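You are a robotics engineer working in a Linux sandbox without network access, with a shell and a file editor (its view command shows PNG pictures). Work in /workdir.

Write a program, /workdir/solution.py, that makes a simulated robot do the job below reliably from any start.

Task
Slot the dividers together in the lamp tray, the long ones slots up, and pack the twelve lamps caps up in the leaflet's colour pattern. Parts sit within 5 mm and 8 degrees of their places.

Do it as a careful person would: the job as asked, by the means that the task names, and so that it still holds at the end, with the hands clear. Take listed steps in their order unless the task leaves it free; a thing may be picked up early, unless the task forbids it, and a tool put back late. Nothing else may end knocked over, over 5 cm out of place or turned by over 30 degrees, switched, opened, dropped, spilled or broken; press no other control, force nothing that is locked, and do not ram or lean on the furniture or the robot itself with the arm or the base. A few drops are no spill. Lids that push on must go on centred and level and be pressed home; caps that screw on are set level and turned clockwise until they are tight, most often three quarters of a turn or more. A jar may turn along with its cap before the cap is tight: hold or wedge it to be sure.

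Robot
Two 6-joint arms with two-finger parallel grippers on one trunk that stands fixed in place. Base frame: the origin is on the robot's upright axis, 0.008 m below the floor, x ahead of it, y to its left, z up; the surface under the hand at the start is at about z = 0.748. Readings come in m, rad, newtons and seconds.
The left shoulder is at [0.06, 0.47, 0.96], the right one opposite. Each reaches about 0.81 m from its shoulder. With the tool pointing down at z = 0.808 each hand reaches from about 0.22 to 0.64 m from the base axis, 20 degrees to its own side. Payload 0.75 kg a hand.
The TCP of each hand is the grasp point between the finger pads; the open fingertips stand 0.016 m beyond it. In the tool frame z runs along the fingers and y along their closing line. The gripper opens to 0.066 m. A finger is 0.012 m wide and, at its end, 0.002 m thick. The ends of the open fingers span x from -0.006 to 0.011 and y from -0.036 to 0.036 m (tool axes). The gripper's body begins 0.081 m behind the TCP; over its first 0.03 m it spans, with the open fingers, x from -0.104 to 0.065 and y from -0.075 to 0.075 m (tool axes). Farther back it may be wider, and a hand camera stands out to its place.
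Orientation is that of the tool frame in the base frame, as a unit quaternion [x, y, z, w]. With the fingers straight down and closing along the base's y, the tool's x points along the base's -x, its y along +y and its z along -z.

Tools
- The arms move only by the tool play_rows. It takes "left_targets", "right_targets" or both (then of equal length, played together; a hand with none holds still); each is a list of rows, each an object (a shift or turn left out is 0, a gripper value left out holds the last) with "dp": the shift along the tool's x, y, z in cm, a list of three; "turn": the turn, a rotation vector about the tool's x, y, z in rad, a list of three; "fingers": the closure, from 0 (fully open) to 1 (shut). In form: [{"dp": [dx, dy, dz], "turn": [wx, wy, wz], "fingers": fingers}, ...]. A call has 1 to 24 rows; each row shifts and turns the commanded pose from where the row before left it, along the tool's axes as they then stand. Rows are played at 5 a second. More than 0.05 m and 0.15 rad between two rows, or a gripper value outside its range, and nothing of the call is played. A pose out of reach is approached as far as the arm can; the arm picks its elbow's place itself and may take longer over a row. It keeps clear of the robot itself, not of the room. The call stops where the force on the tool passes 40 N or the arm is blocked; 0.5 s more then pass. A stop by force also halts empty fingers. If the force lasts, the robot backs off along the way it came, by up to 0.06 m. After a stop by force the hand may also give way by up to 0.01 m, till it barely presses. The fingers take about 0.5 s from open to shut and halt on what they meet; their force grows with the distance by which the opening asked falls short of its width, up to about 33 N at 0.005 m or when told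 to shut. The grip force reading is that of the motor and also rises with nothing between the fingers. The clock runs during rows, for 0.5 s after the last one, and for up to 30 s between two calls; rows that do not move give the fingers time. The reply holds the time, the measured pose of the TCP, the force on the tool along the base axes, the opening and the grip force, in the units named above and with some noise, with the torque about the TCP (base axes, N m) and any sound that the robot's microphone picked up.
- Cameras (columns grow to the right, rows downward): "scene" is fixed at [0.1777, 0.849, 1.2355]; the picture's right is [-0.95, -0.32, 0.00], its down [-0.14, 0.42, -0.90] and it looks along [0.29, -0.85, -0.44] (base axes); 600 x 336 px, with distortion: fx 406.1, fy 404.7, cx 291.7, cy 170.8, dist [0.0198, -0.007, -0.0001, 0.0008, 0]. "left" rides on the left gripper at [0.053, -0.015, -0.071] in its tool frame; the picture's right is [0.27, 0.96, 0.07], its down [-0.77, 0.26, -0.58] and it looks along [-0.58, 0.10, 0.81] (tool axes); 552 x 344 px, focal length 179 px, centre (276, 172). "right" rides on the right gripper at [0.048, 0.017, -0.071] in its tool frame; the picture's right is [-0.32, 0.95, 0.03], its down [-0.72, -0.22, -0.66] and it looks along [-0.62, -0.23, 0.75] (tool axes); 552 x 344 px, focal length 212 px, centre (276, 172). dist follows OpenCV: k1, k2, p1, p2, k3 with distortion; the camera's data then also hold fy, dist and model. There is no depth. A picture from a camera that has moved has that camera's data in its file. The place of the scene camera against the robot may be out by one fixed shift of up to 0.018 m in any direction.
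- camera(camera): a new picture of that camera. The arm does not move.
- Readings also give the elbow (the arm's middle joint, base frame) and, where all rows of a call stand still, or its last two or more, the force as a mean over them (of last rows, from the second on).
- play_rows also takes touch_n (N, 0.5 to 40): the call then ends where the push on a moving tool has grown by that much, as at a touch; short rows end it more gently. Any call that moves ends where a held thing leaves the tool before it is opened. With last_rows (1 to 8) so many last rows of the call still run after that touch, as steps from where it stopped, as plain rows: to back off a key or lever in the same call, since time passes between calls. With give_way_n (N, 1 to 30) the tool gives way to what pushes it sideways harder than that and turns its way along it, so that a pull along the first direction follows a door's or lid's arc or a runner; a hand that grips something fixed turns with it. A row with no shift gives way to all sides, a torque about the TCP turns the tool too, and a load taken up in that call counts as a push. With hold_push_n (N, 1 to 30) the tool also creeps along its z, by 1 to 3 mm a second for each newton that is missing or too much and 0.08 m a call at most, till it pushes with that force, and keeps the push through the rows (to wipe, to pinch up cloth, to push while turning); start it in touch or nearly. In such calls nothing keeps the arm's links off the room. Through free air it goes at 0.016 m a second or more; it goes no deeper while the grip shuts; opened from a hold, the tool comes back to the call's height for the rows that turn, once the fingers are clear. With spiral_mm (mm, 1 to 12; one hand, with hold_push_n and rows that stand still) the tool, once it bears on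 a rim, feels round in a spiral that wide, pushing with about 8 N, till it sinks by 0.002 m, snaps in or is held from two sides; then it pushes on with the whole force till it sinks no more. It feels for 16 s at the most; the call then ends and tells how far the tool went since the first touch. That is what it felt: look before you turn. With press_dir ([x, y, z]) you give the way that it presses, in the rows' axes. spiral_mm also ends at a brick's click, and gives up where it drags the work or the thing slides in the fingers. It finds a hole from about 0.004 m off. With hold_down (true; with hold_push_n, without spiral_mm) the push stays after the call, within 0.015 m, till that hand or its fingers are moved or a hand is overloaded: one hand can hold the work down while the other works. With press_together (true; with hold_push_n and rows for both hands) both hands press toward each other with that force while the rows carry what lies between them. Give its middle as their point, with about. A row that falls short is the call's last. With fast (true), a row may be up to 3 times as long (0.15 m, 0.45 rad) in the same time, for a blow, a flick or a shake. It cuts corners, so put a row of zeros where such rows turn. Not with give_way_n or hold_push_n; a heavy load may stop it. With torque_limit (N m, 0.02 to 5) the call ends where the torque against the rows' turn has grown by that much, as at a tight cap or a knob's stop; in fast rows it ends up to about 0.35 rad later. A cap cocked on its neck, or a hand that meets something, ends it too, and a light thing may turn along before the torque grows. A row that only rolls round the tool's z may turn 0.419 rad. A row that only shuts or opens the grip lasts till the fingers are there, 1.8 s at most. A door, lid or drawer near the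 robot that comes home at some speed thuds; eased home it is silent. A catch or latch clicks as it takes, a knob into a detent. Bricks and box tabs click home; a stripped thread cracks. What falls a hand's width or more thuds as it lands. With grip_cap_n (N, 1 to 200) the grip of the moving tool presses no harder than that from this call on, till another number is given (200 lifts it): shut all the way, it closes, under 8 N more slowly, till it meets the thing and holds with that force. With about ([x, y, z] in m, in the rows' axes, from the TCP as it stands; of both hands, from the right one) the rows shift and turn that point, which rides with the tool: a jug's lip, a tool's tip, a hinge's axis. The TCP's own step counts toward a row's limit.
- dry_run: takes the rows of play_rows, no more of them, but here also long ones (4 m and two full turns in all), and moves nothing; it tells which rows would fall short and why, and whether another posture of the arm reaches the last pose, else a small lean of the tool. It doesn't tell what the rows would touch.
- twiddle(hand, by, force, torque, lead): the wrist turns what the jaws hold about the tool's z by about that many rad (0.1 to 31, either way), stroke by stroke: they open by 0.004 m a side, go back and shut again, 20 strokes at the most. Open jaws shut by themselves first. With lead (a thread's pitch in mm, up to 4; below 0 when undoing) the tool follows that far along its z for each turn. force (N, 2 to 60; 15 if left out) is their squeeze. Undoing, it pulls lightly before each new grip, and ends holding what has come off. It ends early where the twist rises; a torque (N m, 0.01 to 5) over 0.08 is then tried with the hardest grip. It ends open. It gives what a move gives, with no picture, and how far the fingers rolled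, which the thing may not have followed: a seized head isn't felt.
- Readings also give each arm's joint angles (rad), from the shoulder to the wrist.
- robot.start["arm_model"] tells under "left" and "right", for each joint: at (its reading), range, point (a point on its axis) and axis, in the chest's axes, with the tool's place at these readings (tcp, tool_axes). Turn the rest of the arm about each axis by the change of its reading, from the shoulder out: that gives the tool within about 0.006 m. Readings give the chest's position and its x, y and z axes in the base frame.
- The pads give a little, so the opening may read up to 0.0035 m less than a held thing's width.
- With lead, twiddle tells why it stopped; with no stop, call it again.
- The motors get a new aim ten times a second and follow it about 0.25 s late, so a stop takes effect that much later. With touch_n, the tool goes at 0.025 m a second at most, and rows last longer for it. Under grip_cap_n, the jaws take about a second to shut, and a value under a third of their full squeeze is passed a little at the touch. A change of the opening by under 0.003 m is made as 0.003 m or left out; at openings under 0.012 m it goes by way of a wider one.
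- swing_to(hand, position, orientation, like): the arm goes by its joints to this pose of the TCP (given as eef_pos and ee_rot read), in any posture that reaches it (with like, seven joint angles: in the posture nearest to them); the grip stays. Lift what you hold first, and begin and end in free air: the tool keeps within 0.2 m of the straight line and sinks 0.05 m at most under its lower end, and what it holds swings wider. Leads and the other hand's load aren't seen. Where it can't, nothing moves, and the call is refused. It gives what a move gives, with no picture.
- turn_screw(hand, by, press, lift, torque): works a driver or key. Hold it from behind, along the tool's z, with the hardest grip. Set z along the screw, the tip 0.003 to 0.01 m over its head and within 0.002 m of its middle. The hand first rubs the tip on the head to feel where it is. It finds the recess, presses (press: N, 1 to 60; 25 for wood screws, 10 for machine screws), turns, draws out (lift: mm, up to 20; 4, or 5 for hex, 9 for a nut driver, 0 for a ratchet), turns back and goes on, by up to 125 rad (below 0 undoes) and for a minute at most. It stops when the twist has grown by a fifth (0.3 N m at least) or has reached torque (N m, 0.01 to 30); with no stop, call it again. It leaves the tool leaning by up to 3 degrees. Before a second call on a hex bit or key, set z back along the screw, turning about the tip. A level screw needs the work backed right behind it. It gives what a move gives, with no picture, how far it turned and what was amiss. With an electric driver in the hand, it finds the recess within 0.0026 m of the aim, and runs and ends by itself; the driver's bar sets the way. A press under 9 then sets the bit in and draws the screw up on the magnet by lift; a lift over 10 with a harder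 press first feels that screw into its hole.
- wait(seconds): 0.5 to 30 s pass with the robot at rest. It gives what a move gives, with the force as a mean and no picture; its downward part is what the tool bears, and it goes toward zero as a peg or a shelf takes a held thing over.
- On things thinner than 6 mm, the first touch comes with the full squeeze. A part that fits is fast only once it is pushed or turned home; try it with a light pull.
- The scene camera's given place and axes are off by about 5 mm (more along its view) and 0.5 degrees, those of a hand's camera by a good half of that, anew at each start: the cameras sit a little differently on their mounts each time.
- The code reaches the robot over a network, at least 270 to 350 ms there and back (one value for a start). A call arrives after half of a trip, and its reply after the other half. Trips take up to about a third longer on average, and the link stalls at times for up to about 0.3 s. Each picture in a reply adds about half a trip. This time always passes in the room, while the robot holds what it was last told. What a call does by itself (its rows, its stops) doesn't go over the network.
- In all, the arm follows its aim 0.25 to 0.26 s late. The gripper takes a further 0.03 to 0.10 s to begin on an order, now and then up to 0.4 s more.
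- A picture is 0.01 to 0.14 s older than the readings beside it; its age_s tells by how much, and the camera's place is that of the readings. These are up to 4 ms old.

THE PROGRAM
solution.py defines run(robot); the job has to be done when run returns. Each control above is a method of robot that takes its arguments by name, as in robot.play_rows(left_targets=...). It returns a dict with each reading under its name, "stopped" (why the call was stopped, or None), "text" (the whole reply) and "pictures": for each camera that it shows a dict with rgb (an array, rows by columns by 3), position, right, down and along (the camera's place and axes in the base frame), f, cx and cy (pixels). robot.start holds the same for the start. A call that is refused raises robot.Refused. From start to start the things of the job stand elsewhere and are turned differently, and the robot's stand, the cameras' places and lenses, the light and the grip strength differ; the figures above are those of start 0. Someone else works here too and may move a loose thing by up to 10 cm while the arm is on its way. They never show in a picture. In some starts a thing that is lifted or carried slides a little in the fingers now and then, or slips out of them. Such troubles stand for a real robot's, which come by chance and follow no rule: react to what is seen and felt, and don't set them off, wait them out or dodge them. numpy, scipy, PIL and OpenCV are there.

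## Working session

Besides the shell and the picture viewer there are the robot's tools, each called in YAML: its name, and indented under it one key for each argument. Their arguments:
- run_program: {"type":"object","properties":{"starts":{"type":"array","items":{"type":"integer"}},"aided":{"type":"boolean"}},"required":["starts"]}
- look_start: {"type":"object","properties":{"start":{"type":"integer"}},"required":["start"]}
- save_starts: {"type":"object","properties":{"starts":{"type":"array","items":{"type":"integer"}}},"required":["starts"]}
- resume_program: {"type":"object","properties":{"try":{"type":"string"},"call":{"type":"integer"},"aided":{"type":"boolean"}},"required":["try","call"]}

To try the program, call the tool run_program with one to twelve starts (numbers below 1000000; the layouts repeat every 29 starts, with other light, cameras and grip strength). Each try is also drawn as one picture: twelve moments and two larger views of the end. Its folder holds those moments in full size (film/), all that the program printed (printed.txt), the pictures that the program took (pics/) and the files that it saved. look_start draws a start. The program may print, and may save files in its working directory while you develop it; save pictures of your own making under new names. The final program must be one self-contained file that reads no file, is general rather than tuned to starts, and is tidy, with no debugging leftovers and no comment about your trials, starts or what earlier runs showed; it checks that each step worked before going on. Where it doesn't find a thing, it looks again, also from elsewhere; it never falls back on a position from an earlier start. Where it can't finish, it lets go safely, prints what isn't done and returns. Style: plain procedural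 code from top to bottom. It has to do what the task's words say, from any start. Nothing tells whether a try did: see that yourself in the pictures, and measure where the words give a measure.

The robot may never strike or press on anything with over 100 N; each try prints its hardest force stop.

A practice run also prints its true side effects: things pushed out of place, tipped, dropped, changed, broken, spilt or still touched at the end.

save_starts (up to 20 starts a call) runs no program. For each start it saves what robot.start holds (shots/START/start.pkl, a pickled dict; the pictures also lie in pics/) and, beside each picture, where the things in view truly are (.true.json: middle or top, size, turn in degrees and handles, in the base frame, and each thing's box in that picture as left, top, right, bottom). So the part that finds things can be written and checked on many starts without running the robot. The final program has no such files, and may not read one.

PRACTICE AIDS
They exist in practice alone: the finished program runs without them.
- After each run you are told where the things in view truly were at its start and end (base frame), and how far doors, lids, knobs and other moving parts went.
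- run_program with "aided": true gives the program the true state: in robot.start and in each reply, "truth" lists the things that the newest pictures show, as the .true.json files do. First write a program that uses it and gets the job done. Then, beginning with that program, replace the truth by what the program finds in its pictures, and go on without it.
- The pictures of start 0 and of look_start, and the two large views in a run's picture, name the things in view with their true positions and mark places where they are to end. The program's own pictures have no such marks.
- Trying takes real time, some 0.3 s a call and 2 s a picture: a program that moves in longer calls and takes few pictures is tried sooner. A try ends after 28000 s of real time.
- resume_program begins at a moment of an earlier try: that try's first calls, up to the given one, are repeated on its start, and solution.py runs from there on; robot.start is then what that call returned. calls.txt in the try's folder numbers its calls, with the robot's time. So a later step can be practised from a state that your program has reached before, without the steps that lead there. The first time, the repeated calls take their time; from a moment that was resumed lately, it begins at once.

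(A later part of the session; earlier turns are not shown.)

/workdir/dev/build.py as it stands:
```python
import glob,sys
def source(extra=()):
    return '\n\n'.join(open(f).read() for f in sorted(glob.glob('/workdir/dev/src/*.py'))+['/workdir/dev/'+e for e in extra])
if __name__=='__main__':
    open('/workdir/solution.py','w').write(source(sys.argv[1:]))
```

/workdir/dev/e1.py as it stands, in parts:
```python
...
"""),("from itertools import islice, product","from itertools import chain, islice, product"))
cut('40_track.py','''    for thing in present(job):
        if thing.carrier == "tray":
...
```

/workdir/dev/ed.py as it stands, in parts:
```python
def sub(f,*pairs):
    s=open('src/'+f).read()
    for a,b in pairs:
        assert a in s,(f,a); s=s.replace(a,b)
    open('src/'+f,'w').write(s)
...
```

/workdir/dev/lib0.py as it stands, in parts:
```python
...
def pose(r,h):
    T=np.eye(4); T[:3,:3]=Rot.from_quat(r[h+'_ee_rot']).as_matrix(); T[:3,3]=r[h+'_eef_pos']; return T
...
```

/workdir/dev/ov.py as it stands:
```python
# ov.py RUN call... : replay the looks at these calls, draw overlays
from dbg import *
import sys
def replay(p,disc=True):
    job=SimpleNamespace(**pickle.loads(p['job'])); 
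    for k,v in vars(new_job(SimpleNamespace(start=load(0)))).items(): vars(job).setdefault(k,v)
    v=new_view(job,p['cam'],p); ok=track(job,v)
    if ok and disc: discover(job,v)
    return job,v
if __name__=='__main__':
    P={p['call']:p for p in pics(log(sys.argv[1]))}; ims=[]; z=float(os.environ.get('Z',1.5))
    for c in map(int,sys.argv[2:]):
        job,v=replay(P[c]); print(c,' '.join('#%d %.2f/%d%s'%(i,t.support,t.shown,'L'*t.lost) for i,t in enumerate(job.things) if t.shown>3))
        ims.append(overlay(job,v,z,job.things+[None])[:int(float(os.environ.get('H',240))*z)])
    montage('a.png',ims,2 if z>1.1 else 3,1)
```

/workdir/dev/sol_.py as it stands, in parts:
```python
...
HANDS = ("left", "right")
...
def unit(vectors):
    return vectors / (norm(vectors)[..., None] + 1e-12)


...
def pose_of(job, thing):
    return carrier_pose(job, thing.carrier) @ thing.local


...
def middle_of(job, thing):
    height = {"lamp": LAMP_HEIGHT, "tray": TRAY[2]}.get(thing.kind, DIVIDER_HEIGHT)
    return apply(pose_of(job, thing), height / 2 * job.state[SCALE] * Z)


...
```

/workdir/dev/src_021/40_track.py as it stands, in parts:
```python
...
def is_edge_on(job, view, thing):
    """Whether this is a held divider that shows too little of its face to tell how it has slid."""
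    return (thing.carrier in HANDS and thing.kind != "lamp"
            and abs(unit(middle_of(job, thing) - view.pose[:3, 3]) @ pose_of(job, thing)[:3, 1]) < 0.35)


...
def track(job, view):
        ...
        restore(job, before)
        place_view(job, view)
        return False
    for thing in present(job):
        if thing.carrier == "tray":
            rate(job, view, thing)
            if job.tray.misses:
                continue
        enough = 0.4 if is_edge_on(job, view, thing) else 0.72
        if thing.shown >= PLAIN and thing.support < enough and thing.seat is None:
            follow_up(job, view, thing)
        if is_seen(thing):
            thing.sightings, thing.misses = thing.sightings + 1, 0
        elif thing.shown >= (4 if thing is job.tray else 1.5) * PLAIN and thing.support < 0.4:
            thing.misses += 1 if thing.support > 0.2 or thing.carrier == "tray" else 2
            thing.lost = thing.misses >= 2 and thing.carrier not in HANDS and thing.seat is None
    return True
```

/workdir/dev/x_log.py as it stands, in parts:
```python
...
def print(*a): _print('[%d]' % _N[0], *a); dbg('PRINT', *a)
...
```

View /workdir/view/a.png

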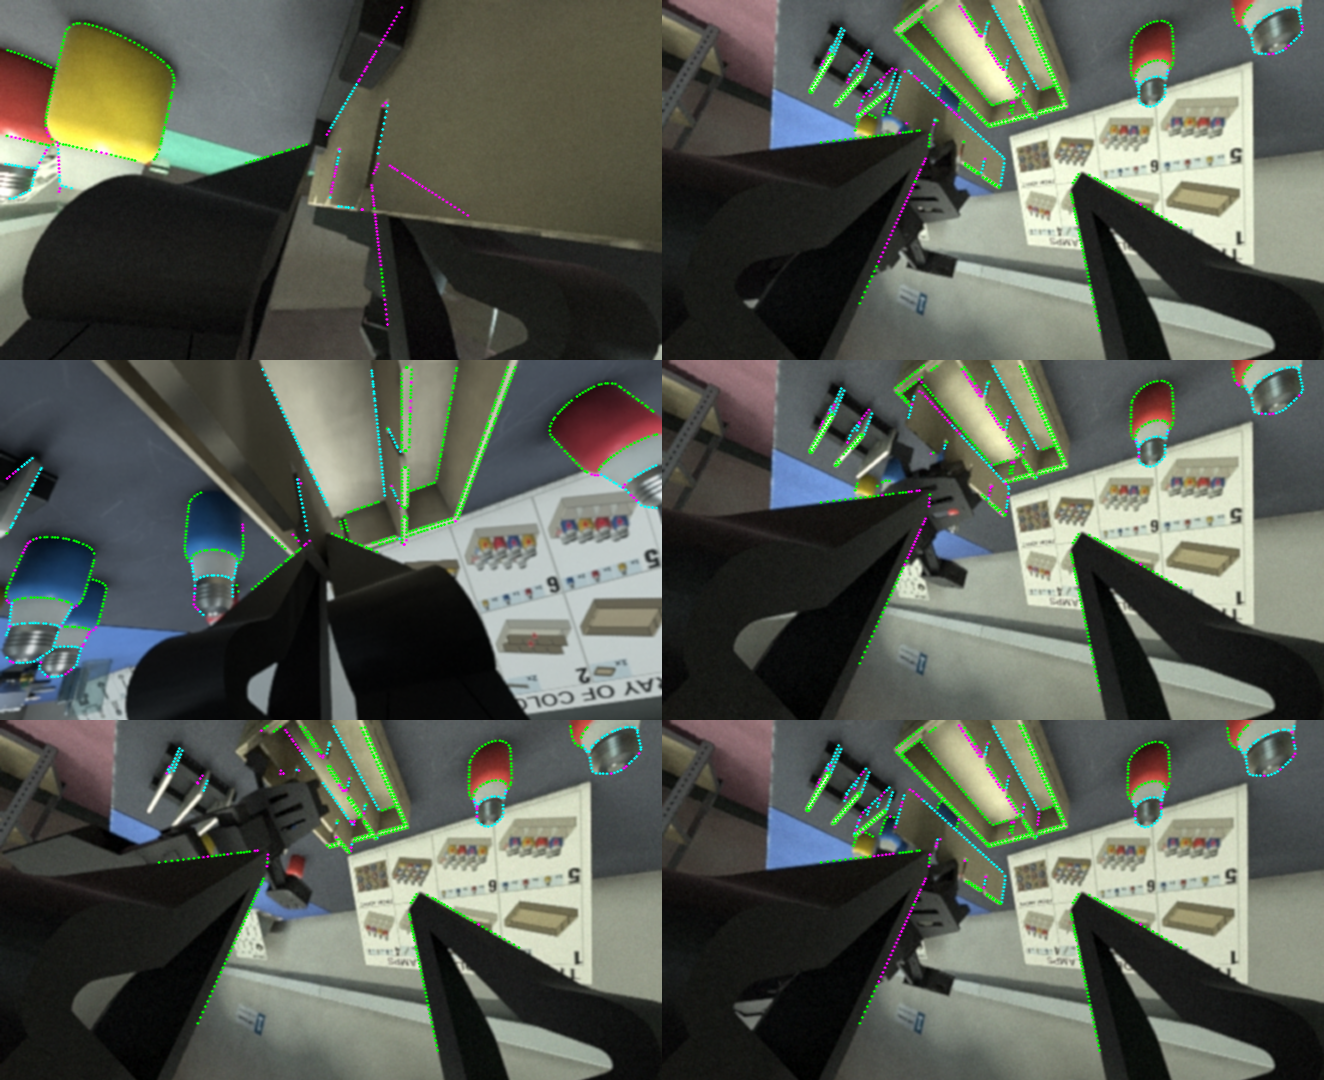

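```bash
cd /workdir/dev; awk -F'[][ ]' '($2>=50 && $2<=92)' ../runs/021_start92/out.txt | cut -c1-130; cat reopen.py
```

```text
[50 136]   look l close_in 0.3s o28.1 tray 0.00/0 it 0.97/131 tilt 0.2 pad [-21.   -1.7  77. ] ang -20.0
[52 138]   look l close_in 0.2s o28.1 tray 0.00/0 it 0.96/130 tilt 0.2 pad [-19.1  -0.2  40.2] ang -19.7
[54 141]   look l pick_up 0.4s o2.6 tray 0.00/0 it 0.96/46 tilt 0.5 pad [-19.4  -0.   40.3] ang -19.5
[56 144]   look l pick_up 0.3s o2.6 tray 0.00/0 it 0.74/46 tilt 0.5 pad [-19.6  -0.2  40.5] ang -19.5
[59 152]   look l watch 0.7s o2.6 tray 0.99/364 it 0.96/26 tilt 0.3 pad [-19.5  -0.1  40.5] ang -19.5 low#4 0.30/42 low#5 0.30/26
[61 157]   look r look_at 0.6s o66.1 tray 0.97/247 it 0.89/51 tilt 0.5 pad [-19.1  -0.1  40.5] ang -19.7
[63 160]   look l watch 0.7s o2.6 tray 1.00/382 it 0.96/26 tilt 0.8 pad [-19.5   0.   40.1] ang -19.8
[64 160]   look r look_at 0.5s o66.1 tray 0.95/153 it 0.91/61 tilt 1.0 pad [-19.4   0.1  40.4] ang -19.8
[66 165]    settle 2 [ 1.5 -0.9 -1.1] -> [-0.2 -0.9  4.3]
[67 166]    down [-3.2  1.8 -7.3] F [-23.   16.5  -0.1]
[68 168]    down [-0.7  0.4  0.6] F [ 6.3 -4.2  8.4]
[69 169]    down [ 0.2 -2.4  5.1] F [ 4.3 -4.3 10.3]
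[70 171]    down [ 0.8 -3.   9.4] F [ 2.4 -2.7 13. ]
[71 171]   look l watch 0.5s o2.6 tray 1.00/373 it 0.78/18 tilt 8.5 pad [-20.3   0.1  40.2] ang -29.0
[72 171]   look r look_at 0.4s o66.1 tray 0.94/180 it 0.98/58 tilt 10.0 pad [-19.7   0.   40. ] ang -30.5
[72 171] PRINT Setback: the long divider didn't go into its place
[73 175] MOVE long divider #2 left  margin 9.0 tilt 31 held [541.1  87.9 791. ]
[76 181]   look l watch 0.5s o2.6 tray 1.00/250 it 0.65/20 tilt 0.6 pad [-19.5  -0.   39.9] ang -30.7 low#4 0.30/41
[78 186]   look r look_at 0.5s o66.1 tray 0.98/249 it 0.93/43 tilt 0.9 pad [-19.4  -0.   40.2] ang -30.9
[80 188]   look l watch 0.3s o2.6 tray 1.00/391 it 0.81/15 tilt 0.3 pad [-19.4  -0.   40. ] ang -31.0
[81 188]   look r look_at 0.3s o66.1 tray 0.97/183 it 0.95/56 tilt 0.1 pad [-19.7   0.   40. ] ang -30.8
[83 193]    settle 2 [ 0.5 -0.9 -5.2] -> [-0.1  0.1  0.8]
[84 194]    down [ 0.4 -0.  -0.2] F [ 4.1 -3.2  5.7]
[85 196]    down [-0.4  0.6 -0.5] F [ 4.4 -3.   4.5]
[86 197]    down [ 1.2 -0.3 -0.7] F [-15.2   9.5   4.3]
[87 198]    down [ 1.1 -0.3 -0.5] F [ 4.  -3.   5.8]
[88 200]    down [ 0.6  0.1 -1. ] F [ 4.6 -3.2  5.2]
[89 201]    down [ 1.  -0.1  1.2] F [ 2.9 -2.   5.8]
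[90 201]   look l watch 0.6s o2.6 tray 1.00/327 it 0.72/14 tilt 0.3 pad [-19.7   0.2  40. ] ang -30.8 low#3 0.55/35
[91 201]   look r look_at 0.5s o66.1 tray 0.97/167 it 0.95/50 tilt 0.3 pad [-19.7   0.2  40. ] ang -30.9
# open-loop replay of the divider phase from a logged state: reopen.py RUN first last
from ov import *
import re
def errs(job,T,th):
    e=[]
    for t in (job.tray,th):
        m=middle_of(job,t); r=min(T,key=lambda q:norm(np.array(q['centre'])-m)+(kind_of(q['name'])!=t.kind)); e.append((r['centre']-m)@pose_of(job,th)[:3,:3]*1e3)
    z=apply(pose_of(job,th),np.array(list(product(*BOXES[th.kind][0].T)))*job.state[0])[:,2]
    return e+[(np.ptp(z)-np.ptp(r['foot_top_z']))*1e3]
def go(run,verbose=False):
    lines=open(f'/workdir/runs/{run}/out.txt').read().split('\n'); marks={}; cur=None; curs={}
    for l in lines:
        m=re.match(r'\[(\d+) \d+\] MOVE (\w+) (\w+) #(\d+)',l)
        if m: cur=int(m[4]) if m[3]=='divider' else None
        m=re.match(r'\[(\d+) \d+\]   look',l)
        if m: last=int(m[1]); curs[last]=cur
        if ' down ' in l and cur is not None: marks[last]=cur; cur=None
    job=None; out=[]
    for p in pics(log(run)):
        if p['job'] is None: continue
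        if p['call']>max(marks): break
        old=SimpleNamespace(**pickle.loads(p['job']))
        if job is None:
            if old.pattern is None or old.ground is None: continue
            job=old
        else:
            job.reading,job.read=old.reading,old.read
            for a,b in zip(job.things,old.things):
                if b.carrier in HANDS and a.carrier!=b.carrier: rest_on(job,a,b.carrier,sliding(MM,0.02,MM,0.02))
                elif a.carrier!=b.carrier or (not b.lost and (a.lost or norm(middle_of(job,a)-middle_of(old,b))>0.012)):
                    rest_on(job,a,b.carrier,sliding(1.5*MM,0.01),carrier_pose(job,b.carrier)@b.local)
                a.seat=b.seat
        c=curs.get(p['call'])
        if c and os.environ.get('LOOSE') and c!=getattr(job,'c',None): loosen(job,job.things[c].block,sliding(float(os.environ['LOOSE'])*MM,0.005))
        job.c=c
        v=new_view(job,p['cam'],p); track(job,v)
        if c and verbose: th=job.things[c]; e=errs(job,p['truth'],th); print(p['call'],c,p['cam'],'%.2f/%d'%(th.support,th.shown),e[1],e[1]-e[0],'%.1f'%e[2])
        if p['call'] in marks: th=job.things[c]; e=errs(job,p['truth'],th); out.append(np.r_[e[1]-e[0],e[2],th.support])
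    return np.array(out)
if __name__=='__main__':
    A=[]
    for d in sorted(glob.glob('/workdir/runs/'+sys.argv[1])):
        o=go(d.split('/')[-1],len(sys.argv)>2); A.append(o); print(d[-11:],np.round(o[:,0],1),np.round(o[:,2],1),np.round(o[:,3],1),flush=True)
    print('rms',np.sqrt((np.vstack(A)**2).mean(0)))
```

```bash
cd /workdir/dev; head -12 dbg.py; (python3 reopen.py '018*' > /tmp/a18.txt & python3 reopen.py '019*' > /tmp/a19.txt; wait); cat > /tmp/e.py <<'E'
import sys; sys.path.insert(0,'/workdir/dev')
from ed import *
sub('40_track.py',('''    return (thing.carrier in HANDS and thing.kind != "lamp"
            and abs(unit(middle_of(job, thing) - view.pose[:3, 3]) @ pose_of(job, thing)[:3, 1]) < 0.35)
''','''    facing = abs(unit(middle_of(job, thing) - view.pose[:3, 3]) @ pose_of(job, thing)[:3, 1])
    return thing.carrier in HANDS and thing.kind != "lamp" and (thing.carrier == view.hand or facing < 0.35)
'''),('enough = 0.4 if is_edge_on','enough = 0.3 if is_edge_on'))
E
python3 /tmp/e.py; (python3 reopen.py '018*' > /tmp/b18.txt & python3 reopen.py '019*' > /tmp/b19.txt; wait); tail -n1 /tmp/a18.txt /tmp/a19.txt; cat /tmp/b18.txt /tmp/b19.txt
```

```text
import os; os.environ['OMP_NUM_THREADS']=os.environ['OPENBLAS_NUM_THREADS']='1'
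from common import *
import build,time
open('/workdir/dev/sol_.py','w').write(build.source())
import sol_
from sol_ import *
np.set_printoptions(suppress=True,linewidth=220,precision=2)
def overlay(job,view,z=3,things=None):
    im=cv2.resize(np.uint8(np.clip(view.rgb,0,255)),None,fx=z,fy=z,interpolation=cv2.INTER_CUBIC)
    for t in (present(job)+[None] if things is None else things):
        m=finger_marks(job,view) if t is None else thing_marks(job,view,t)
        if not len(m): continue
Still running in the background as job /tmp/bash_jobs.1000/c92fab5280e6 (pid 6655).
```

```bash
tail -n +13 /tmp/bash_jobs.1000/c92fab5280e6/stdout | cut -c1-125
```

```text
==> /tmp/a18.txt <==
rms [1.32 0.59 0.81 1.24 0.91]

==> /tmp/a19.txt <==
rms [0.64 0.54 0.62 1.27 0.92]
018_start66 [0.  0.8 0.5 0.7 0.2 0. ] [-1.1 -2.1  0.8  1.1  0.9  0.8] [ 1.2  1.3 -2.3 -0.7 -0.5 -0.5]
018_start67 [-0.   0.5  0.6  0.3  0.1] [0.  0.5 0.3 0.1 0.7] [-0.4 -0.5  0.  -0.4  0.5]
018_start68 [ 0.4 -0.7  0.  -0.8  1.1] [0.9 0.4 0.9 0.5 0.9] [-1.1 -1.  -0.5 -0.3 -1.7]
018_start69 [ 0.5 -0.  -0.4 -0.2 -0.3] [-0.  -0.3  0.6  0.   0.2] [ 0.3 -0.1 -0.8 -0.6 -0.5]
018_start70 [-0.1  0.7  0.1 -0.   0.2] [-0.2 -1.3 -0.6 -0.9 -0.4] [-0.8  0.4 -0.2 -3.1 -0.7]
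018_start71 [-0.1 -0.1 -2.5 -0.9 -1.2] [ 0.2 -0.1 -0.4 -0.2 -0.3] [-1.1 -0.7  0.1 -1.1 -1. ]
018_start72 [-0.2  0.9 -2.9 -0.1 -0.7 -0.4] [-1.2 -0.7  1.  -0.3 -0.7 -0. ] [-1.5 -1.5 12.5 -0.6 -0.8 -0.8]
018_start73 [ 0.  -0.5  0.   0.4 -0.6] [-0.8 -1.3 -0.7  0.4 -0.1] [ 0.7  0.6 -0.9  0.5  1.2]
018_start74 [0.1 0.9 0.6 0.6 0.2] [-0.5 -0.4  0.6 -0.2 -0.2] [-1.  -1.1 -0.   0.  -0.4]
018_start75 [-0.7  1.3  2.1  0.3  0. ] [0.4 0.6 0.4 0.4 1.3] [-0.4 -1.5 -1.9  0.3 -0.5]
rms [0.8  0.56 0.72 1.99 0.91]
019_start76 [-0.1 -0.1  0.3  0.2  1.2] [ 0.5  0.2  0.3 -0.3 -0.3] [-0.8 -0.8 -0.8 -0.6 -1.4]
019_start77 [-0.1 -0.2  0.4 -0.4  0.3  1.2  0.4] [ 1.2 -1.5  0.5  0.4 -0.6  1.8  0.1] [ 1.  -0.8 -0.7 -1.8 -2.5 -1.1  0.1]
019_start78 [-0.2 -0.7  0.2 -1.1  0.1] [0.4 0.4 0.3 0.8 0.5] [-2.5 -1.7 -1.3 -1.2 -0.5]
019_start79 [ 0.2  0.1  0.5 -0.6 -0.2] [-0.2 -0.4 -0.   0.4  0.1] [-0.2 -1.2 -1.7 -1.1 -0.3]
019_start80 [ 0.7  0.3 -0.5  0.8  0.7] [ 0.3 -0.3  0.3  0.1 -3.5] [-0.6 -0.6 -0.8 -1.1  2.5]
019_start81 [ 0.2  0.5 -0.1  0.4 -0.6] [-0.9 -1.3 -1.  -1.2 -0.5] [-0.4 -1.4 -1.1 -0.4  0.2]
019_start82 [ 0.6 -0.1  0.4 -0.5 -1.5] [-0.1  0.3  0.   0.1  0.3] [-0.4 -1.4 -2.2 -0.8 -0.8]
019_start83 [ 0.7  0.1 -1.3  0.1  0.2] [ 0.1 -0.7  0.2  0.3  0. ] [0.6 2.  0.8 1.  0.1]
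019_start84 [ 0.1 -0.2 -0.2 -0.7 -1.4] [-0.   0.2  0.7  0.6  0.2] [-1.3  0.5 -0.9 -1.7 -1.2]
019_start85 [-0.   0.1  0.7  1.1  1. ] [-0.4 -0.   1.4 -1.   0.5] [-1.3 -1.2  2.2  0.6 -0.9]
019_start86 [-0.8 -0.8  0.7  0.4  0.8] [-0.6 -1.  -0.7 -0.2 -0.6] [-0.  -0.8 -1.2 -0.7 -0.5]
019_start87 [1.6 0.7 0.2 0.9 0.1 0.5] [-0.4 -0.2 -0.7  0.2  0.4 -0.1] [ 1.   0.1  0.6 -0.9 -0.2  0.2]
rms [0.65 0.54 0.76 1.15 0.92]
```

```bash
cd /workdir/dev; python3 - <<'E'
from common import *
import re
for f in sorted(glob.glob('/workdir/runs/0*/out.txt')):
    L=open(f).read().split('\n')
    for i,l in enumerate(L):
        if 'PRINT' in l and ('left the tool' in l or "isn't in the" in l):
            prev=[x for x in L[:i] if ' look ' in x][-1]; mv=[x for x in L[:i] if 'MOVE' in x][-1]
            print(f[14:25],l.split(']')[0],re.findall(r'row \d+',l),prev.split()[0],prev.split()[4],' '.join(mv.split()[3:7]),'nth',sum('MOVE' in x for x in L[:i]),'moves total',sum('MOVE' in x for x in L))
E
python3 build.py x_log.py
```

```text
013_start31 [190 356 ['row 6'] [189 take blue lamp #12 left nth 6 moves total 26
016_start31 [325 554 ['row 5'] [324 take blue lamp #10 left nth 11 moves total 17
016_start58 [451 789 ['row 7'] [450 take blue lamp #12 left nth 15 moves total 21
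016_start58 [475 833 ['row 6'] [474 take blue lamp #12 right nth 16 moves total 21
016_start59 [367 621 ['row 10'] [366 take red lamp #8 left nth 15 moves total 22
017_start59 [289 544 ['row 7'] [288 take yellow lamp #13 right nth 9 moves total 22
017_start59 [438 792 ['row 5'] [437 take red lamp #15 right nth 15 moves total 22
017_start61 [508 961 ['row 6'] [507 take red lamp #14 left nth 18 moves total 20
018_start72 [237 430 ['row 5'] [236 take blue lamp #7 left nth 7 moves total 20
018_start72 [453 790 ['row 6'] [452 take blue lamp #6 left nth 15 moves total 20
019_start79 [306 600 ['row 10'] [305 take red lamp #8 right nth 9 moves total 17
019_start84 [490 933 ['row 7'] [489 take blue lamp #12 left nth 14 moves total 19
021_start92 [387 732 ['row 6'] [386 pick_up blue lamp #12 left nth 12 moves total 21
021_start95 [459 846 ['row 7'] [458 pick_up blue lamp #12 left nth 16 moves total 19
```

run_program:
  starts: [100,101,102,103,104,105,106,107,108,109,110,111]

```text
start 100: the program ran to its end; ended at 1100 s after 593 calls; force stops 0; side effects: none; picture: runs/022_start100/film.png
truly, at the start (base frame, m): lamp tray middle [0.458, -0.106, 0.768], turned -89.0 degrees; long divider middle [0.326, 0.225, 0.777], turned -105.0 degrees; long divider middle [0.368, 0.214, 0.777], turned -105.0 degrees; short divider middle [0.205, -0.4, 0.772], turned 73.0 degrees; short divider middle [0.265, -0.422, 0.777], turned 74.0 degrees; short divider middle [0.307, -0.434, 0.777], turned 74.0 degrees; blue lamp middle [0.422, -0.407, 0.797], turned 135.0 degrees; yellow lamp middle [0.679, 0.246, 0.797], turned 167.0 degrees; red lamp middle [0.53, 0.295, 0.797], turned -117.0 degrees; blue lamp middle [0.284, -0.167, 0.797], turned 53.0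 degrees; yellow lamp middle [0.642, -0.365, 0.797], turned -118.0 degrees; red lamp middle [0.331, 0.025, 0.797], turned -148.0 degrees; blue lamp middle [0.353, -0.275, 0.797], turned 140.0 degrees; yellow lamp middle [0.508, -0.323, 0.797], turned 77.0 degrees; red lamp middle [0.39, -0.469, 0.797], turned -5.0 degrees; blue lamp middle [0.434, 0.211, 0.797], turned -163.0 degrees
truly, at the end (base frame, m): lamp tray middle [0.457, -0.108, 0.768], turned -89.0 degrees; long divider middle [0.484, -0.108, 0.776], turned -89.0 degrees; long divider middle [0.429, -0.108, 0.776], turned 91.0 degrees; short divider middle [0.456, -0.054, 0.776], turned -179.0 degrees; short divider middle [0.457, -0.108, 0.776], turned 0.0 degrees; short divider middle [0.458, -0.163, 0.776], turned 1.0 degrees; blue lamp middle [0.458, -0.136, 0.802], turned 168.0 degrees; yellow lamp middle [0.457, -0.028, 0.802], turned 169.0 degrees; red lamp middle [0.403, -0.136, 0.802], turned 156.0 degrees; blue lamp middle [0.401, -0.027, 0.802], turned 56.0 degrees; yellow lamp middle [0.511, -0.136, 0.802], turned -85.0 degrees; red lamp middle [0.457, -0.082, 0.802], turned 170.0 degrees; blue lamp middle [0.402, -0.192, 0.802], turned 159.0 degrees; yellow lamp middle [0.458, -0.189, 0.802], turned 111.0 degrees; red lamp middle [0.515, -0.189, 0.802], turned 43.0 degrees; blue lamp middle [0.511, -0.082, 0.802], turned 34.0 degrees
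[279] Setback: the blue lamp isn't where it was
[593] Done: the dividers are slotted together and the lamps stand in the leaflet's pattern.

start 101: the program ran to its end; ended at 1073 s after 583 calls; force stops 0; side effects: none; picture: runs/022_start101/film.png
truly, at the start (base frame, m): lamp tray middle [0.416, 0.105, 0.77], turned 74.0 degrees; long divider middle [0.277, 0.407, 0.777], turned -94.0 degrees; long divider middle [0.317, 0.404, 0.777], turned -94.0 degrees; short divider middle [0.416, -0.181, 0.777], turned 116.0 degrees; short divider middle [0.452, -0.164, 0.777], turned 116.0 degrees; short divider middle [0.488, -0.146, 0.777], turned 116.0 degrees; red lamp middle [0.575, -0.091, 0.796], turned -70.0 degrees; yellow lamp middle [0.437, 0.563, 0.796], turned 121.0 degrees; blue lamp middle [0.574, 0.388, 0.796], turned -145.0 degrees; red lamp middle [0.617, 0.214, 0.796], turned 33.0 degrees; yellow lamp middle [0.466, 0.635, 0.796], turned -9.0 degrees; blue lamp middle [0.655, 0.149, 0.796], turned 33.0 degrees; red lamp middle [0.433, 0.471, 0.796], turned -110.0 degrees; yellow lamp middle [0.685, -0.118, 0.796], turned 95.0 degrees; blue lamp middle [0.613, 0.049, 0.796], turned 65.0 degrees; red lamp middle [0.638, -0.064, 0.796], turned -13.0 degrees
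truly, at the end (base frame, m): lamp tray middle [0.415, 0.104, 0.77], turned 74.0 degrees; long divider middle [0.439, 0.098, 0.776], turned -106.0 degrees; long divider middle [0.391, 0.111, 0.776], turned -106.0 degrees; short divider middle [0.402, 0.057, 0.776], turned 164.0 degrees; short divider middle [0.415, 0.104, 0.776], turned 165.0 degrees; short divider middle [0.429, 0.152, 0.776], turned 164.0 degrees; red lamp middle [0.408, 0.08, 0.8], turned -54.0 degrees; yellow lamp middle [0.374, 0.142, 0.8], turned 46.0 degrees; blue lamp middle [0.484, 0.162, 0.8], turned 140.0 degrees; red lamp middle [0.347, 0.045, 0.8], turned 4.0 degrees; yellow lamp middle [0.436, 0.176, 0.8], turned -98.0 degrees; blue lamp middle [0.423, 0.128, 0.8], turned -157.0 degrees; red lamp middle [0.387, 0.19, 0.8], turned -78.0 degrees; yellow lamp middle [0.458, 0.069, 0.8], turned 139.0 degrees; blue lamp middle [0.442, 0.017, 0.8], turned 80.0 degrees; red lamp middle [0.47, 0.115, 0.8], turned 48.0 degrees
[325] Setback: the left arm stopped: stopped in row 6 (left hand): the held thing left the tool; the commanded pose is now the measured one
[583] Done: the dividers are slotted together and the lamps stand in the leaflet's pattern.

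start 102: the program ran to its end; ended at 1115 s after 607 calls; force stops 0; side effects: none; picture: runs/022_start102/film.png
truly, at the start (base frame, m): lamp tray middle [0.52, -0.095, 0.774], turned -115.0 degrees; long divider middle [0.389, 0.173, 0.782], turned -109.0 degrees; long divider middle [0.43, 0.159, 0.782], turned -109.0 degrees; short divider middle [0.357, -0.346, 0.782], turned 71.0 degrees; short divider middle [0.398, -0.36, 0.782], turned 71.0 degrees; short divider middle [0.439, -0.374, 0.782], turned 71.0 degrees; red lamp middle [0.527, -0.273, 0.802], turned -172.0 degrees; yellow lamp middle [0.514, -0.472, 0.802], turned 54.0 degrees; blue lamp middle [0.315, -0.527, 0.802], turned -155.0 degrees; red lamp middle [0.751, 0.269, 0.802], turned 180.0 degrees; yellow lamp middle [0.656, -0.097, 0.802], turned 167.0 degrees; blue lamp middle [0.333, -0.144, 0.802], turned -9.0 degrees; red lamp middle [0.516, 0.299, 0.802], turned -25.0 degrees; yellow lamp middle [0.635, -0.235, 0.802], turned -47.0 degrees; blue lamp middle [0.716, 0.102, 0.802], turned -150.0 degrees; red lamp middle [0.628, 0.2, 0.802], turned -166.0 degrees
truly, at the end (base frame, m): lamp tray middle [0.526, -0.096, 0.774], turned -116.0 degrees; long divider middle [0.551, -0.108, 0.781], turned -116.0 degrees; long divider middle [0.502, -0.085, 0.781], turned -116.0 degrees; short divider middle [0.55, -0.047, 0.781], turned -25.0 degrees; short divider middle [0.527, -0.097, 0.781], turned 155.0 degrees; short divider middle [0.503, -0.145, 0.781], turned -25.0 degrees; red lamp middle [0.588, -0.095, 0.806], turned 177.0 degrees; yellow lamp middle [0.491, -0.17, 0.806], turned 75.0 degrees; blue lamp middle [0.466, -0.101, 0.806], turned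 106.0 degrees; red lamp middle [0.513, 0.0, 0.806], turned 125.0 degrees; yellow lamp middle [0.562, -0.022, 0.806], turned -157.0 degrees; blue lamp middle [0.54, -0.193, 0.806], turned -33.0 degrees; red lamp middle [0.515, -0.12, 0.806], turned -108.0 degrees; yellow lamp middle [0.491, -0.048, 0.806], turned -26.0 degrees; blue lamp middle [0.61, -0.047, 0.806], turned 170.0 degrees; red lamp middle [0.441, -0.146, 0.806], turned -116.0 degrees
[72] Setback: the long divider didn't go into its place
[270] Setback: the yellow lamp isn't where it was
[607] Done: the dividers are slotted together and the lamps stand in the leaflet's pattern.

start 103: the program ran to its end; ended at 975 s after 515 calls; force stops 0; side effects: none; picture: runs/022_start103/film.png
truly, at the start (base frame, m): lamp tray middle [0.465, 0.021, 0.771], turned -94.0 degrees; long divider middle [0.293, 0.277, 0.779], turned -62.0 degrees; long divider middle [0.335, 0.29, 0.779], turned -62.0 degrees; short divider middle [0.304, -0.25, 0.779], turned 102.0 degrees; short divider middle [0.346, -0.241, 0.779], turned 102.0 degrees; short divider middle [0.387, -0.232, 0.779], turned 102.0 degrees; red lamp middle [0.708, -0.38, 0.799], turned 47.0 degrees; yellow lamp middle [0.467, -0.27, 0.799], turned -67.0 degrees; blue lamp middle [0.551, 0.336, 0.799], turned 58.0 degrees; red lamp middle [0.448, 0.367, 0.799], turned -119.0 degrees; yellow lamp middle [0.333, -0.02, 0.799], turned -48.0 degrees; blue lamp middle [0.525, -0.365, 0.799], turned -65.0 degrees; red lamp middle [0.559, 0.415, 0.799], turned 152.0 degrees; yellow lamp middle [0.472, -0.209, 0.799], turned -81.0 degrees; blue lamp middle [0.272, 0.091, 0.799], turned -45.0 degrees; red lamp middle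 [0.594, -0.201, 0.799], turned -90.0 degrees
truly, at the end (base frame, m): lamp tray middle [0.463, 0.023, 0.771], turned -95.0 degrees; long divider middle [0.489, 0.021, 0.778], turned -95.0 degrees; long divider middle [0.437, 0.026, 0.778], turned 86.0 degrees; short divider middle [0.463, 0.023, 0.778], turned 176.0 degrees; short divider middle [0.459, -0.029, 0.778], turned 176.0 degrees; short divider middle [0.467, 0.076, 0.778], turned -5.0 degrees; red lamp middle [0.517, 0.047, 0.803], turned 119.0 degrees; yellow lamp middle [0.412, 0.056, 0.803], turned -10.0 degrees; blue lamp middle [0.508, -0.059, 0.803], turned 145.0 degrees; red lamp middle [0.417, 0.106, 0.803], turned -61.0 degrees; yellow lamp middle [0.455, -0.056, 0.803], turned -65.0 degrees; blue lamp middle [0.409, 0.002, 0.803], turned -38.0 degrees; red lamp middle [0.405, -0.05, 0.803], turned 89.0 degrees; yellow lamp middle [0.47, 0.102, 0.803], turned -40.0 degrees; blue lamp middle [0.465, 0.049, 0.803], turned -35.0 degrees; red lamp middle [0.462, -0.003, 0.803], turned -78.0 degrees
[515] Done: the dividers are slotted together and the lamps stand in the leaflet's pattern.

start 104: the program ran to its end; ended at 1053 s after 589 calls; force stops 0; side effects: none; picture: runs/022_start104/film.png
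truly, at the start (base frame, m): lamp tray middle [0.42, 0.083, 0.771], turned 99.0 degrees; long divider middle [0.268, 0.312, 0.779], turned -91.0 degrees; long divider middle [0.307, 0.312, 0.779], turned -91.0 degrees; short divider middle [0.303, -0.138, 0.779], turned 75.0 degrees; short divider middle [0.341, -0.148, 0.779], turned 75.0 degrees; short divider middle [0.379, -0.158, 0.779], turned 75.0 degrees; red lamp middle [0.488, -0.39, 0.797], turned 168.0 degrees; yellow lamp middle [0.474, -0.303, 0.797], turned 51.0 degrees; blue lamp middle [0.349, 0.443, 0.797], turned 42.0 degrees; red lamp middle [0.416, 0.451, 0.797], turned 153.0 degrees; yellow lamp middle [0.277, 0.162, 0.797], turned -86.0 degrees; blue lamp middle [0.48, 0.375, 0.797], turned -124.0 degrees; red lamp middle [0.554, 0.24, 0.797], turned 118.0 degrees; yellow lamp middle [0.486, -0.136, 0.797], turned -16.0 degrees; blue lamp middle [0.592, -0.022, 0.797], turned 69.0 degrees; red lamp middle [0.411, 0.372, 0.797], turned 56.0 degrees
truly, at the end (base frame, m): lamp tray middle [0.421, 0.083, 0.771], turned 99.0 degrees; long divider middle [0.445, 0.086, 0.778], turned -81.0 degrees; long divider middle [0.397, 0.078, 0.778], turned -81.0 degrees; short divider middle [0.429, 0.034, 0.778], turned -171.0 degrees; short divider middle [0.421, 0.082, 0.778], turned -171.0 degrees; short divider middle [0.413, 0.131, 0.778], turned -171.0 degrees; red lamp middle [0.425, 0.059, 0.801], turned -107.0 degrees; yellow lamp middle [0.368, 0.098, 0.801], turned 122.0 degrees; blue lamp middle [0.458, 0.163, 0.801], turned -12.0 degrees; red lamp middle [0.362, 0.148, 0.801], turned 23.0 degrees; yellow lamp middle [0.409, 0.156, 0.801], turned -60.0 degrees; blue lamp middle [0.418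, 0.107, 0.801], turned -54.0 degrees; red lamp middle [0.384, 0.002, 0.801], turned 127.0 degrees; yellow lamp middle [0.432, 0.011, 0.801], turned -3.0 degrees; blue lamp middle [0.377, 0.053, 0.801], turned -36.0 degrees; red lamp middle [0.465, 0.114, 0.801], turned 24.0 degrees
[207] Setback: the right arm stopped: stopped in row 9 (right hand): the held thing left the tool; the commanded pose is now the measured one
[409] Setback: the left arm stopped: stopped in row 5 (left hand): the held thing left the tool; the commanded pose is now the measured one
[589] Done: the dividers are slotted together and the lamps stand in the leaflet's pattern.

start 105: the program ran to its end; ended at 967 s after 520 calls; force stops 0; side effects: none; picture: runs/022_start105/film.png
truly, at the start (base frame, m): lamp tray middle [0.468, -0.045, 0.771], turned -2.0 degrees; long divider middle [0.294, 0.33, 0.779], turned -95.0 degrees; long divider middle [0.336, 0.326, 0.779], turned -95.0 degrees; short divider middle [0.338, -0.215, 0.779], turned 85.0 degrees; short divider middle [0.38, -0.218, 0.779], turned 85.0 degrees; short divider middle [0.422, -0.222, 0.779], turned 85.0 degrees; red lamp middle [0.513, 0.176, 0.798], turned 119.0 degrees; blue lamp middle [0.478, -0.276, 0.798], turned 131.0 degrees; yellow lamp middle [0.463, -0.497, 0.798], turned -147.0 degrees; red lamp middle [0.676, -0.319, 0.798], turned -7.0 degrees; blue lamp middle [0.476, 0.229, 0.798], turned 168.0 degrees; yellow lamp middle [0.434, 0.318, 0.798], turned 75.0 degrees; red lamp middle [0.566, 0.288, 0.798], turned 118.0 degrees; blue lamp middle [0.39, 0.102, 0.798], turned -149.0 degrees; yellow lamp middle [0.65, -0.426, 0.798], turned 24.0 degrees; red lamp middle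 [0.546, -0.18, 0.798], turned 22.0 degrees
truly, at the end (base frame, m): lamp tray middle [0.469, -0.044, 0.771], turned -2.0 degrees; long divider middle [0.47, -0.018, 0.778], turned 179.0 degrees; long divider middle [0.468, -0.07, 0.778], turned -1.0 degrees; short divider middle [0.522, -0.045, 0.778], turned -92.0 degrees; short divider middle [0.469, -0.044, 0.778], turned 88.0 degrees; short divider middle [0.417, -0.043, 0.778], turned 88.0 degrees; red lamp middle [0.445, 0.01, 0.802], turned 112.0 degrees; blue lamp middle [0.391, -0.042, 0.802], turned 148.0 degrees; yellow lamp middle [0.496, -0.097, 0.802], turned -101.0 degrees; red lamp middle [0.547, -0.097, 0.802], turned 8.0 degrees; blue lamp middle [0.497, 0.007, 0.802], turned 153.0 degrees; yellow lamp middle [0.393, 0.01, 0.802], turned 62.0 degrees; red lamp middle [0.388, -0.093, 0.802], turned 90.0 degrees; blue lamp middle [0.548, -0.045, 0.802], turned -164.0 degrees; yellow lamp middle [0.55, 0.009, 0.802], turned 39.0 degrees; red lamp middle [0.496, -0.045, 0.802], turned 38.0 degrees
[520] Done: the dividers are slotted together and the lamps stand in the leaflet's pattern.

start 106: the program ran to its end; ended at 1033 s after 547 calls; force stops 0; side effects: none; picture: runs/022_start106/film.png
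truly, at the start (base frame, m): lamp tray middle [0.518, 0.019, 0.762], turned -93.0 degrees; long divider middle [0.391, 0.31, 0.77], turned -92.0 degrees; long divider middle [0.434, 0.308, 0.77], turned -92.0 degrees; short divider middle [0.34, -0.297, 0.77], turned 71.0 degrees; short divider middle [0.381, -0.311, 0.77], turned 71.0 degrees; short divider middle [0.421, -0.325, 0.77], turned 71.0 degrees; blue lamp middle [0.574, -0.213, 0.79], turned 50.0 degrees; red lamp middle [0.455, -0.212, 0.79], turned -160.0 degrees; yellow lamp middle [0.655, 0.158, 0.79], turned 110.0 degrees; blue lamp middle [0.382, -0.169, 0.79], turned -117.0 degrees; red lamp middle [0.5, 0.342, 0.79], turned 175.0 degrees; yellow lamp middle [0.643, 0.353, 0.79], turned -164.0 degrees; blue lamp middle [0.496, 0.26, 0.79], turned 143.0 degrees; red lamp middle [0.706, -0.329, 0.79], turned 30.0 degrees; yellow lamp middle [0.523, -0.256, 0.79], turned -81.0 degrees; blue lamp middle [0.502, 0.41, 0.79], turned 174.0 degrees
truly, at the end (base frame, m): lamp tray middle [0.514, 0.02, 0.762], turned -92.0 degrees; long divider middle [0.541, 0.018, 0.769], turned -92.0 degrees; long divider middle [0.487, 0.021, 0.769], turned 88.0 degrees; short divider middle [0.514, 0.02, 0.769], turned -3.0 degrees; short divider middle [0.512, -0.033, 0.77], turned 177.0 degrees; short divider middle [0.516, 0.072, 0.769], turned 178.0 degrees; blue lamp middle [0.569, 0.045, 0.794], turned 106.0 degrees; red lamp middle [0.464, 0.05, 0.794], turned 124.0 degrees; yellow lamp middle [0.566, -0.063, 0.794], turned 153.0 degrees; blue lamp middle [0.466, 0.101, 0.794], turned -55.0 degrees; red lamp middle [0.517, 0.101, 0.794], turned -52.0 degrees; yellow lamp middle [0.571, 0.097, 0.794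], turned 179.0 degrees; blue lamp middle [0.513, -0.006, 0.794], turned 20.0 degrees; red lamp middle [0.568, -0.008, 0.794], turned 88.0 degrees; yellow lamp middle [0.516, 0.047, 0.794], turned -128.0 degrees; blue lamp middle [0.458, -0.057, 0.794], turned -22.0 degrees
[547] Done: the dividers are slotted together and the lamps stand in the leaflet's pattern.

start 107: the program ran to its end; ended at 1105 s after 605 calls; force stops 0; side effects: none; picture: runs/022_start107/film.png
truly, at the start (base frame, m): lamp tray middle [0.515, 0.028, 0.768], turned -110.0 degrees; long divider middle [0.397, 0.254, 0.777], turned -95.0 degrees; long divider middle [0.442, 0.25, 0.777], turned -95.0 degrees; short divider middle [0.306, -0.287, 0.777], turned 82.0 degrees; short divider middle [0.351, -0.293, 0.777], turned 82.0 degrees; short divider middle [0.396, -0.299, 0.777], turned 82.0 degrees; red lamp middle [0.36, 0.033, 0.798], turned -74.0 degrees; blue lamp middle [0.526, -0.358, 0.798], turned -164.0 degrees; yellow lamp middle [0.61, 0.291, 0.798], turned 102.0 degrees; red lamp middle [0.544, 0.216, 0.798], turned 77.0 degrees; blue lamp middle [0.528, 0.282, 0.798], turned 53.0 degrees; yellow lamp middle [0.608, -0.202, 0.798], turned -177.0 degrees; red lamp middle [0.553, 0.409, 0.798], turned -3.0 degrees; blue lamp middle [0.622, -0.448, 0.798], turned -3.0 degrees; yellow lamp middle [0.417, -0.415, 0.798], turned 156.0 degrees; red lamp middle [0.406, -0.49, 0.798], turned 44.0 degrees
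truly, at the end (base frame, m): lamp tray middle [0.512, 0.032, 0.768], turned -110.0 degrees; long divider middle [0.538, 0.022, 0.776], turned -110.0 degrees; long divider middle [0.485, 0.041, 0.776], turned -111.0 degrees; short divider middle [0.511, 0.031, 0.776], turned 161.0 degrees; short divider middle [0.492, -0.021, 0.776], turned 159.0 degrees; short divider middle [0.531, 0.084, 0.776], turned -20.0 degrees; red lamp middle [0.504, 0.004, 0.802], turned -64.0 degrees; blue lamp middle [0.468, 0.078, 0.802], turned 146.0 degrees; yellow lamp middle [0.594, 0.09, 0.802], turned 97.0 degrees; red lamp middle [0.574, 0.039, 0.802], turned 102.0 degrees; blue lamp middle [0.483, -0.046, 0.802], turned 153.0 degrees; yellow lamp middle [0.536, -0.066, 0.802], turned -167.0 degrees; red lamp middle [0.429, -0.027, 0.802], turned -67.0 degrees; blue lamp middle [0.557, -0.012, 0.802], turned 53.0 degrees; yellow lamp middle [0.449, 0.024, 0.802], turned 166.0 degrees; red lamp middle [0.491, 0.13, 0.802], turned 148.0 degrees
[605] Done: the dividers are slotted together and the lamps stand in the leaflet's pattern.

start 108: the program ran to its end; ended at 1205 s after 655 calls; force stops 0; side effects: none; picture: runs/022_start108/film.png
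truly, at the start (base frame, m): lamp tray middle [0.49, 0.013, 0.756], turned 5.0 degrees; long divider middle [0.306, 0.366, 0.764], turned -88.0 degrees; long divider middle [0.35, 0.368, 0.764], turned -88.0 degrees; short divider middle [0.328, -0.283, 0.764], turned 94.0 degrees; short divider middle [0.372, -0.279, 0.764], turned 94.0 degrees; short divider middle [0.415, -0.276, 0.764], turned 94.0 degrees; red lamp middle [0.753, -0.308, 0.784], turned 47.0 degrees; blue lamp middle [0.615, -0.225, 0.784], turned 160.0 degrees; yellow lamp middle [0.366, 0.164, 0.784], turned 56.0 degrees; red lamp middle [0.667, 0.403, 0.784], turned -19.0 degrees; blue lamp middle [0.483, 0.182, 0.784], turned 116.0 degrees; yellow lamp middle [0.742, -0.225, 0.784], turned 156.0 degrees; red lamp middle [0.415, -0.118, 0.784], turned -119.0 degrees; blue lamp middle [0.484, 0.353, 0.784], turned -80.0 degrees; yellow lamp middle [0.549, -0.358, 0.784], turned -166.0 degrees; red lamp middle [0.427, 0.485, 0.784], turned -74.0 degrees
truly, at the end (base frame, m): lamp tray middle [0.492, 0.013, 0.756], turned 4.0 degrees; long divider middle [0.495, -0.014, 0.763], turned 4.0 degrees; long divider middle [0.49, 0.04, 0.763], turned 4.0 degrees; short divider middle [0.546, 0.018, 0.763], turned -85.0 degrees; short divider middle [0.492, 0.013, 0.763], turned -85.0 degrees; short divider middle [0.439, 0.009, 0.763], turned -85.0 degrees; red lamp middle [0.524, -0.039, 0.789], turned 42.0 degrees; blue lamp middle [0.574, 0.021, 0.789], turned -163.0 degrees; yellow lamp middle [0.417, -0.047, 0.788], turned -146.0 degrees; red lamp middle [0.568, 0.075, 0.789], turned -57.0 degrees; blue lamp middle [0.469, -0.042, 0.789], turned 168.0 degrees; yellow lamp middle [0.578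, -0.034, 0.789], turned 152.0 degrees; red lamp middle [0.466, 0.011, 0.788], turned -113.0 degrees; blue lamp middle [0.411, 0.008, 0.789], turned -116.0 degrees; yellow lamp middle [0.522, 0.017, 0.788], turned -99.0 degrees; red lamp middle [0.409, 0.061, 0.789], turned -115.0 degrees
[141] Setback: the short divider isn't where it was
[428] Setback: the left arm stopped: stopped in row 6 (left hand): the held thing left the tool; the commanded pose is now the measured one
[450] Setback: the left hand doesn't get to its place
[535] Setback: the left arm stopped: stopped in row 5 (left hand): the held thing left the tool; the commanded pose is now the measured one
[655] Done: the dividers are slotted together and the lamps stand in the leaflet's pattern.

start 109: the program ran to its end; ended at 1044 s after 556 calls; force stops 0; side effects: none; picture: runs/022_start109/film.png
truly, at the start (base frame, m): lamp tray middle [0.511, -0.105, 0.758], turned -25.0 degrees; long divider middle [0.427, 0.176, 0.767], turned -102.0 degrees; long divider middle [0.471, 0.166, 0.767], turned -102.0 degrees; short divider middle [0.343, -0.357, 0.767], turned 79.0 degrees; short divider middle [0.388, -0.366, 0.767], turned 79.0 degrees; short divider middle [0.432, -0.374, 0.767], turned 79.0 degrees; red lamp middle [0.514, 0.338, 0.788], turned 40.0 degrees; yellow lamp middle [0.601, -0.281, 0.788], turned -107.0 degrees; blue lamp middle [0.539, 0.199, 0.788], turned -164.0 degrees; red lamp middle [0.331, -0.202, 0.788], turned 14.0 degrees; yellow lamp middle [0.301, -0.533, 0.788], turned -115.0 degrees; blue lamp middle [0.667, 0.04, 0.788], turned 80.0 degrees; red lamp middle [0.402, -0.53, 0.788], turned 7.0 degrees; yellow lamp middle [0.691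, -0.408, 0.788], turned -19.0 degrees; blue lamp middle [0.43, -0.625, 0.788], turned 171.0 degrees; red lamp middle [0.535, 0.031, 0.788], turned -54.0 degrees
truly, at the end (base frame, m): lamp tray middle [0.513, -0.104, 0.758], turned -25.0 degrees; long divider middle [0.525, -0.079, 0.766], turned -25.0 degrees; long divider middle [0.501, -0.129, 0.766], turned -25.0 degrees; short divider middle [0.564, -0.128, 0.766], turned 65.0 degrees; short divider middle [0.514, -0.104, 0.766], turned 64.0 degrees; short divider middle [0.462, -0.08, 0.766], turned 65.0 degrees; red lamp middle [0.414, -0.12, 0.792], turned 139.0 degrees; yellow lamp middle [0.588, -0.139, 0.792], turned -57.0 degrees; blue lamp middle [0.489, -0.094, 0.792], turned -118.0 degrees; red lamp middle [0.539, -0.115, 0.792], turned 166.0 degrees; yellow lamp middle [0.464, -0.143, 0.792], turned -65.0 degrees; blue lamp middle [0.461, -0.017, 0.792], turned 26.0 degrees; red lamp middle [0.566, -0.19, 0.792], turned 53.0 degrees; yellow lamp middle [0.563, -0.063, 0.792], turned 16.0 degrees; blue lamp middle [0.615, -0.087, 0.792], turned 102.0 degrees; red lamp middle [0.514, -0.045, 0.792], turned -58.0 degrees
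[556] Done: the dividers are slotted together and the lamps stand in the leaflet's pattern.

start 110: the program ran to its end; ended at 908 s after 519 calls; force stops 0; side effects: none; picture: runs/022_start110/film.png
truly, at the start (base frame, m): lamp tray middle [0.454, 0.084, 0.762], turned 152.0 degrees; long divider middle [0.257, 0.394, 0.77], turned -99.0 degrees; long divider middle [0.3, 0.387, 0.77], turned -99.0 degrees; short divider middle [0.313, -0.232, 0.77], turned 117.0 degrees; short divider middle [0.352, -0.212, 0.77], turned 117.0 degrees; short divider middle [0.39, -0.193, 0.77], turned 117.0 degrees; red lamp middle [0.379, -0.385, 0.79], turned 100.0 degrees; yellow lamp middle [0.398, 0.502, 0.79], turned -92.0 degrees; blue lamp middle [0.474, -0.129, 0.79], turned -13.0 degrees; red lamp middle [0.351, -0.081, 0.79], turned 27.0 degrees; yellow lamp middle [0.561, 0.431, 0.79], turned 25.0 degrees; blue lamp middle [0.446, 0.381, 0.79], turned 16.0 degrees; red lamp middle [0.507, -0.199, 0.79], turned 79.0 degrees; yellow lamp middle [0.559, -0.113, 0.79], turned -179.0 degrees; blue lamp middle [0.359, 0.327, 0.79], turned 127.0 degrees; red lamp middle [0.367, 0.406, 0.79], turned 94.0 degrees
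truly, at the end (base frame, m): lamp tray middle [0.452, 0.083, 0.762], turned 152.0 degrees; long divider middle [0.439, 0.059, 0.769], turned -28.0 degrees; long divider middle [0.465, 0.106, 0.769], turned -28.0 degrees; short divider middle [0.499, 0.058, 0.769], turned -118.0 degrees; short divider middle [0.452, 0.082, 0.769], turned -118.0 degrees; short divider middle [0.405, 0.108, 0.769], turned 61.0 degrees; red lamp middle [0.352, 0.072, 0.794], turned 148.0 degrees; yellow lamp middle [0.381, 0.12, 0.794], turned -132.0 degrees; blue lamp middle [0.549, 0.092, 0.794], turned -37.0 degrees; red lamp middle [0.477, 0.07, 0.794], turned 29.0 degrees; yellow lamp middle [0.403, 0.048, 0.794], turned -17.0 degrees; blue lamp middle [0.428, 0.094, 0.794], turned -39.0 degrees; red lamp middle [0.497, -0.004, 0.794], turned 97.0 degrees; yellow lamp middle [0.522, 0.046, 0.794], turned -176.0 degrees; blue lamp middle [0.406, 0.167, 0.794], turned 70.0 degrees; red lamp middle [0.454, 0.144, 0.794], turned 81.0 degrees
[386] Setback: the left arm stopped: stopped in row 7 (left hand): the held thing left the tool; the commanded pose is now the measured one
[519] Done: the dividers are slotted together and the lamps stand in the leaflet's pattern.

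start 111: the program ran to its end; ended at 1014 s after 545 calls; force stops 0; side effects: none; picture: runs/022_start111/film.png
truly, at the start (base frame, m): lamp tray middle [0.469, 0.009, 0.768], turned 94.0 degrees; long divider middle [0.268, 0.197, 0.776], turned -74.0 degrees; long divider middle [0.308, 0.209, 0.776], turned -74.0 degrees; short divider middle [0.457, -0.269, 0.776], turned 97.0 degrees; short divider middle [0.498, -0.264, 0.776], turned 97.0 degrees; short divider middle [0.54, -0.259, 0.776], turned 97.0 degrees; yellow lamp middle [0.636, -0.055, 0.795], turned 82.0 degrees; blue lamp middle [0.635, -0.196, 0.795], turned 127.0 degrees; red lamp middle [0.678, -0.289, 0.795], turned -85.0 degrees; yellow lamp middle [0.505, 0.216, 0.795], turned -166.0 degrees; blue lamp middle [0.399, 0.272, 0.795], turned 62.0 degrees; red lamp middle [0.591, 0.065, 0.795], turned -71.0 degrees; yellow lamp middle [0.442, 0.214, 0.795], turned 163.0 degrees; blue lamp middle [0.303, 0.357, 0.795], turned -74.0 degrees; red lamp middle [0.424, 0.371, 0.795], turned -84.0 degrees; yellow lamp middle [0.44, -0.486, 0.795], turned -160.0 degrees
truly, at the end (base frame, m): lamp tray middle [0.468, 0.009, 0.768], turned 93.0 degrees; long divider middle [0.494, 0.01, 0.775], turned -87.0 degrees; long divider middle [0.443, 0.007, 0.775], turned 93.0 degrees; short divider middle [0.468, 0.009, 0.775], turned -176.0 degrees; short divider middle [0.471, -0.042, 0.775], turned 4.0 degrees; short divider middle [0.465, 0.06, 0.775], turned 3.0 degrees; yellow lamp middle [0.518, 0.038, 0.799], turned 70.0 degrees; blue lamp middle [0.522, -0.012, 0.799], turned 145.0 degrees; red lamp middle [0.469, 0.036, 0.799], turned -36.0 degrees;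 yellow lamp middle [0.47, -0.017, 0.799], turned -177.0 degrees; blue lamp middle [0.416, 0.031, 0.799], turned -173.0 degrees; red lamp middle [0.524, -0.065, 0.799], turned -7.0 degrees; yellow lamp middle [0.421, -0.07, 0.799], turned 3.0 degrees; blue lamp middle [0.466, 0.085, 0.799], turned -99.0 degrees; red lamp middle [0.515, 0.09, 0.799], turned 56.0 degrees; yellow lamp middle [0.414, 0.083, 0.799], turned 54.0 degrees
[237] Setback: the yellow lamp isn't where it was
[243] Setback: the yellow lamp isn't where it was
[545] Done: the dividers are slotted together and the lamps stand in the leaflet's pattern.
```

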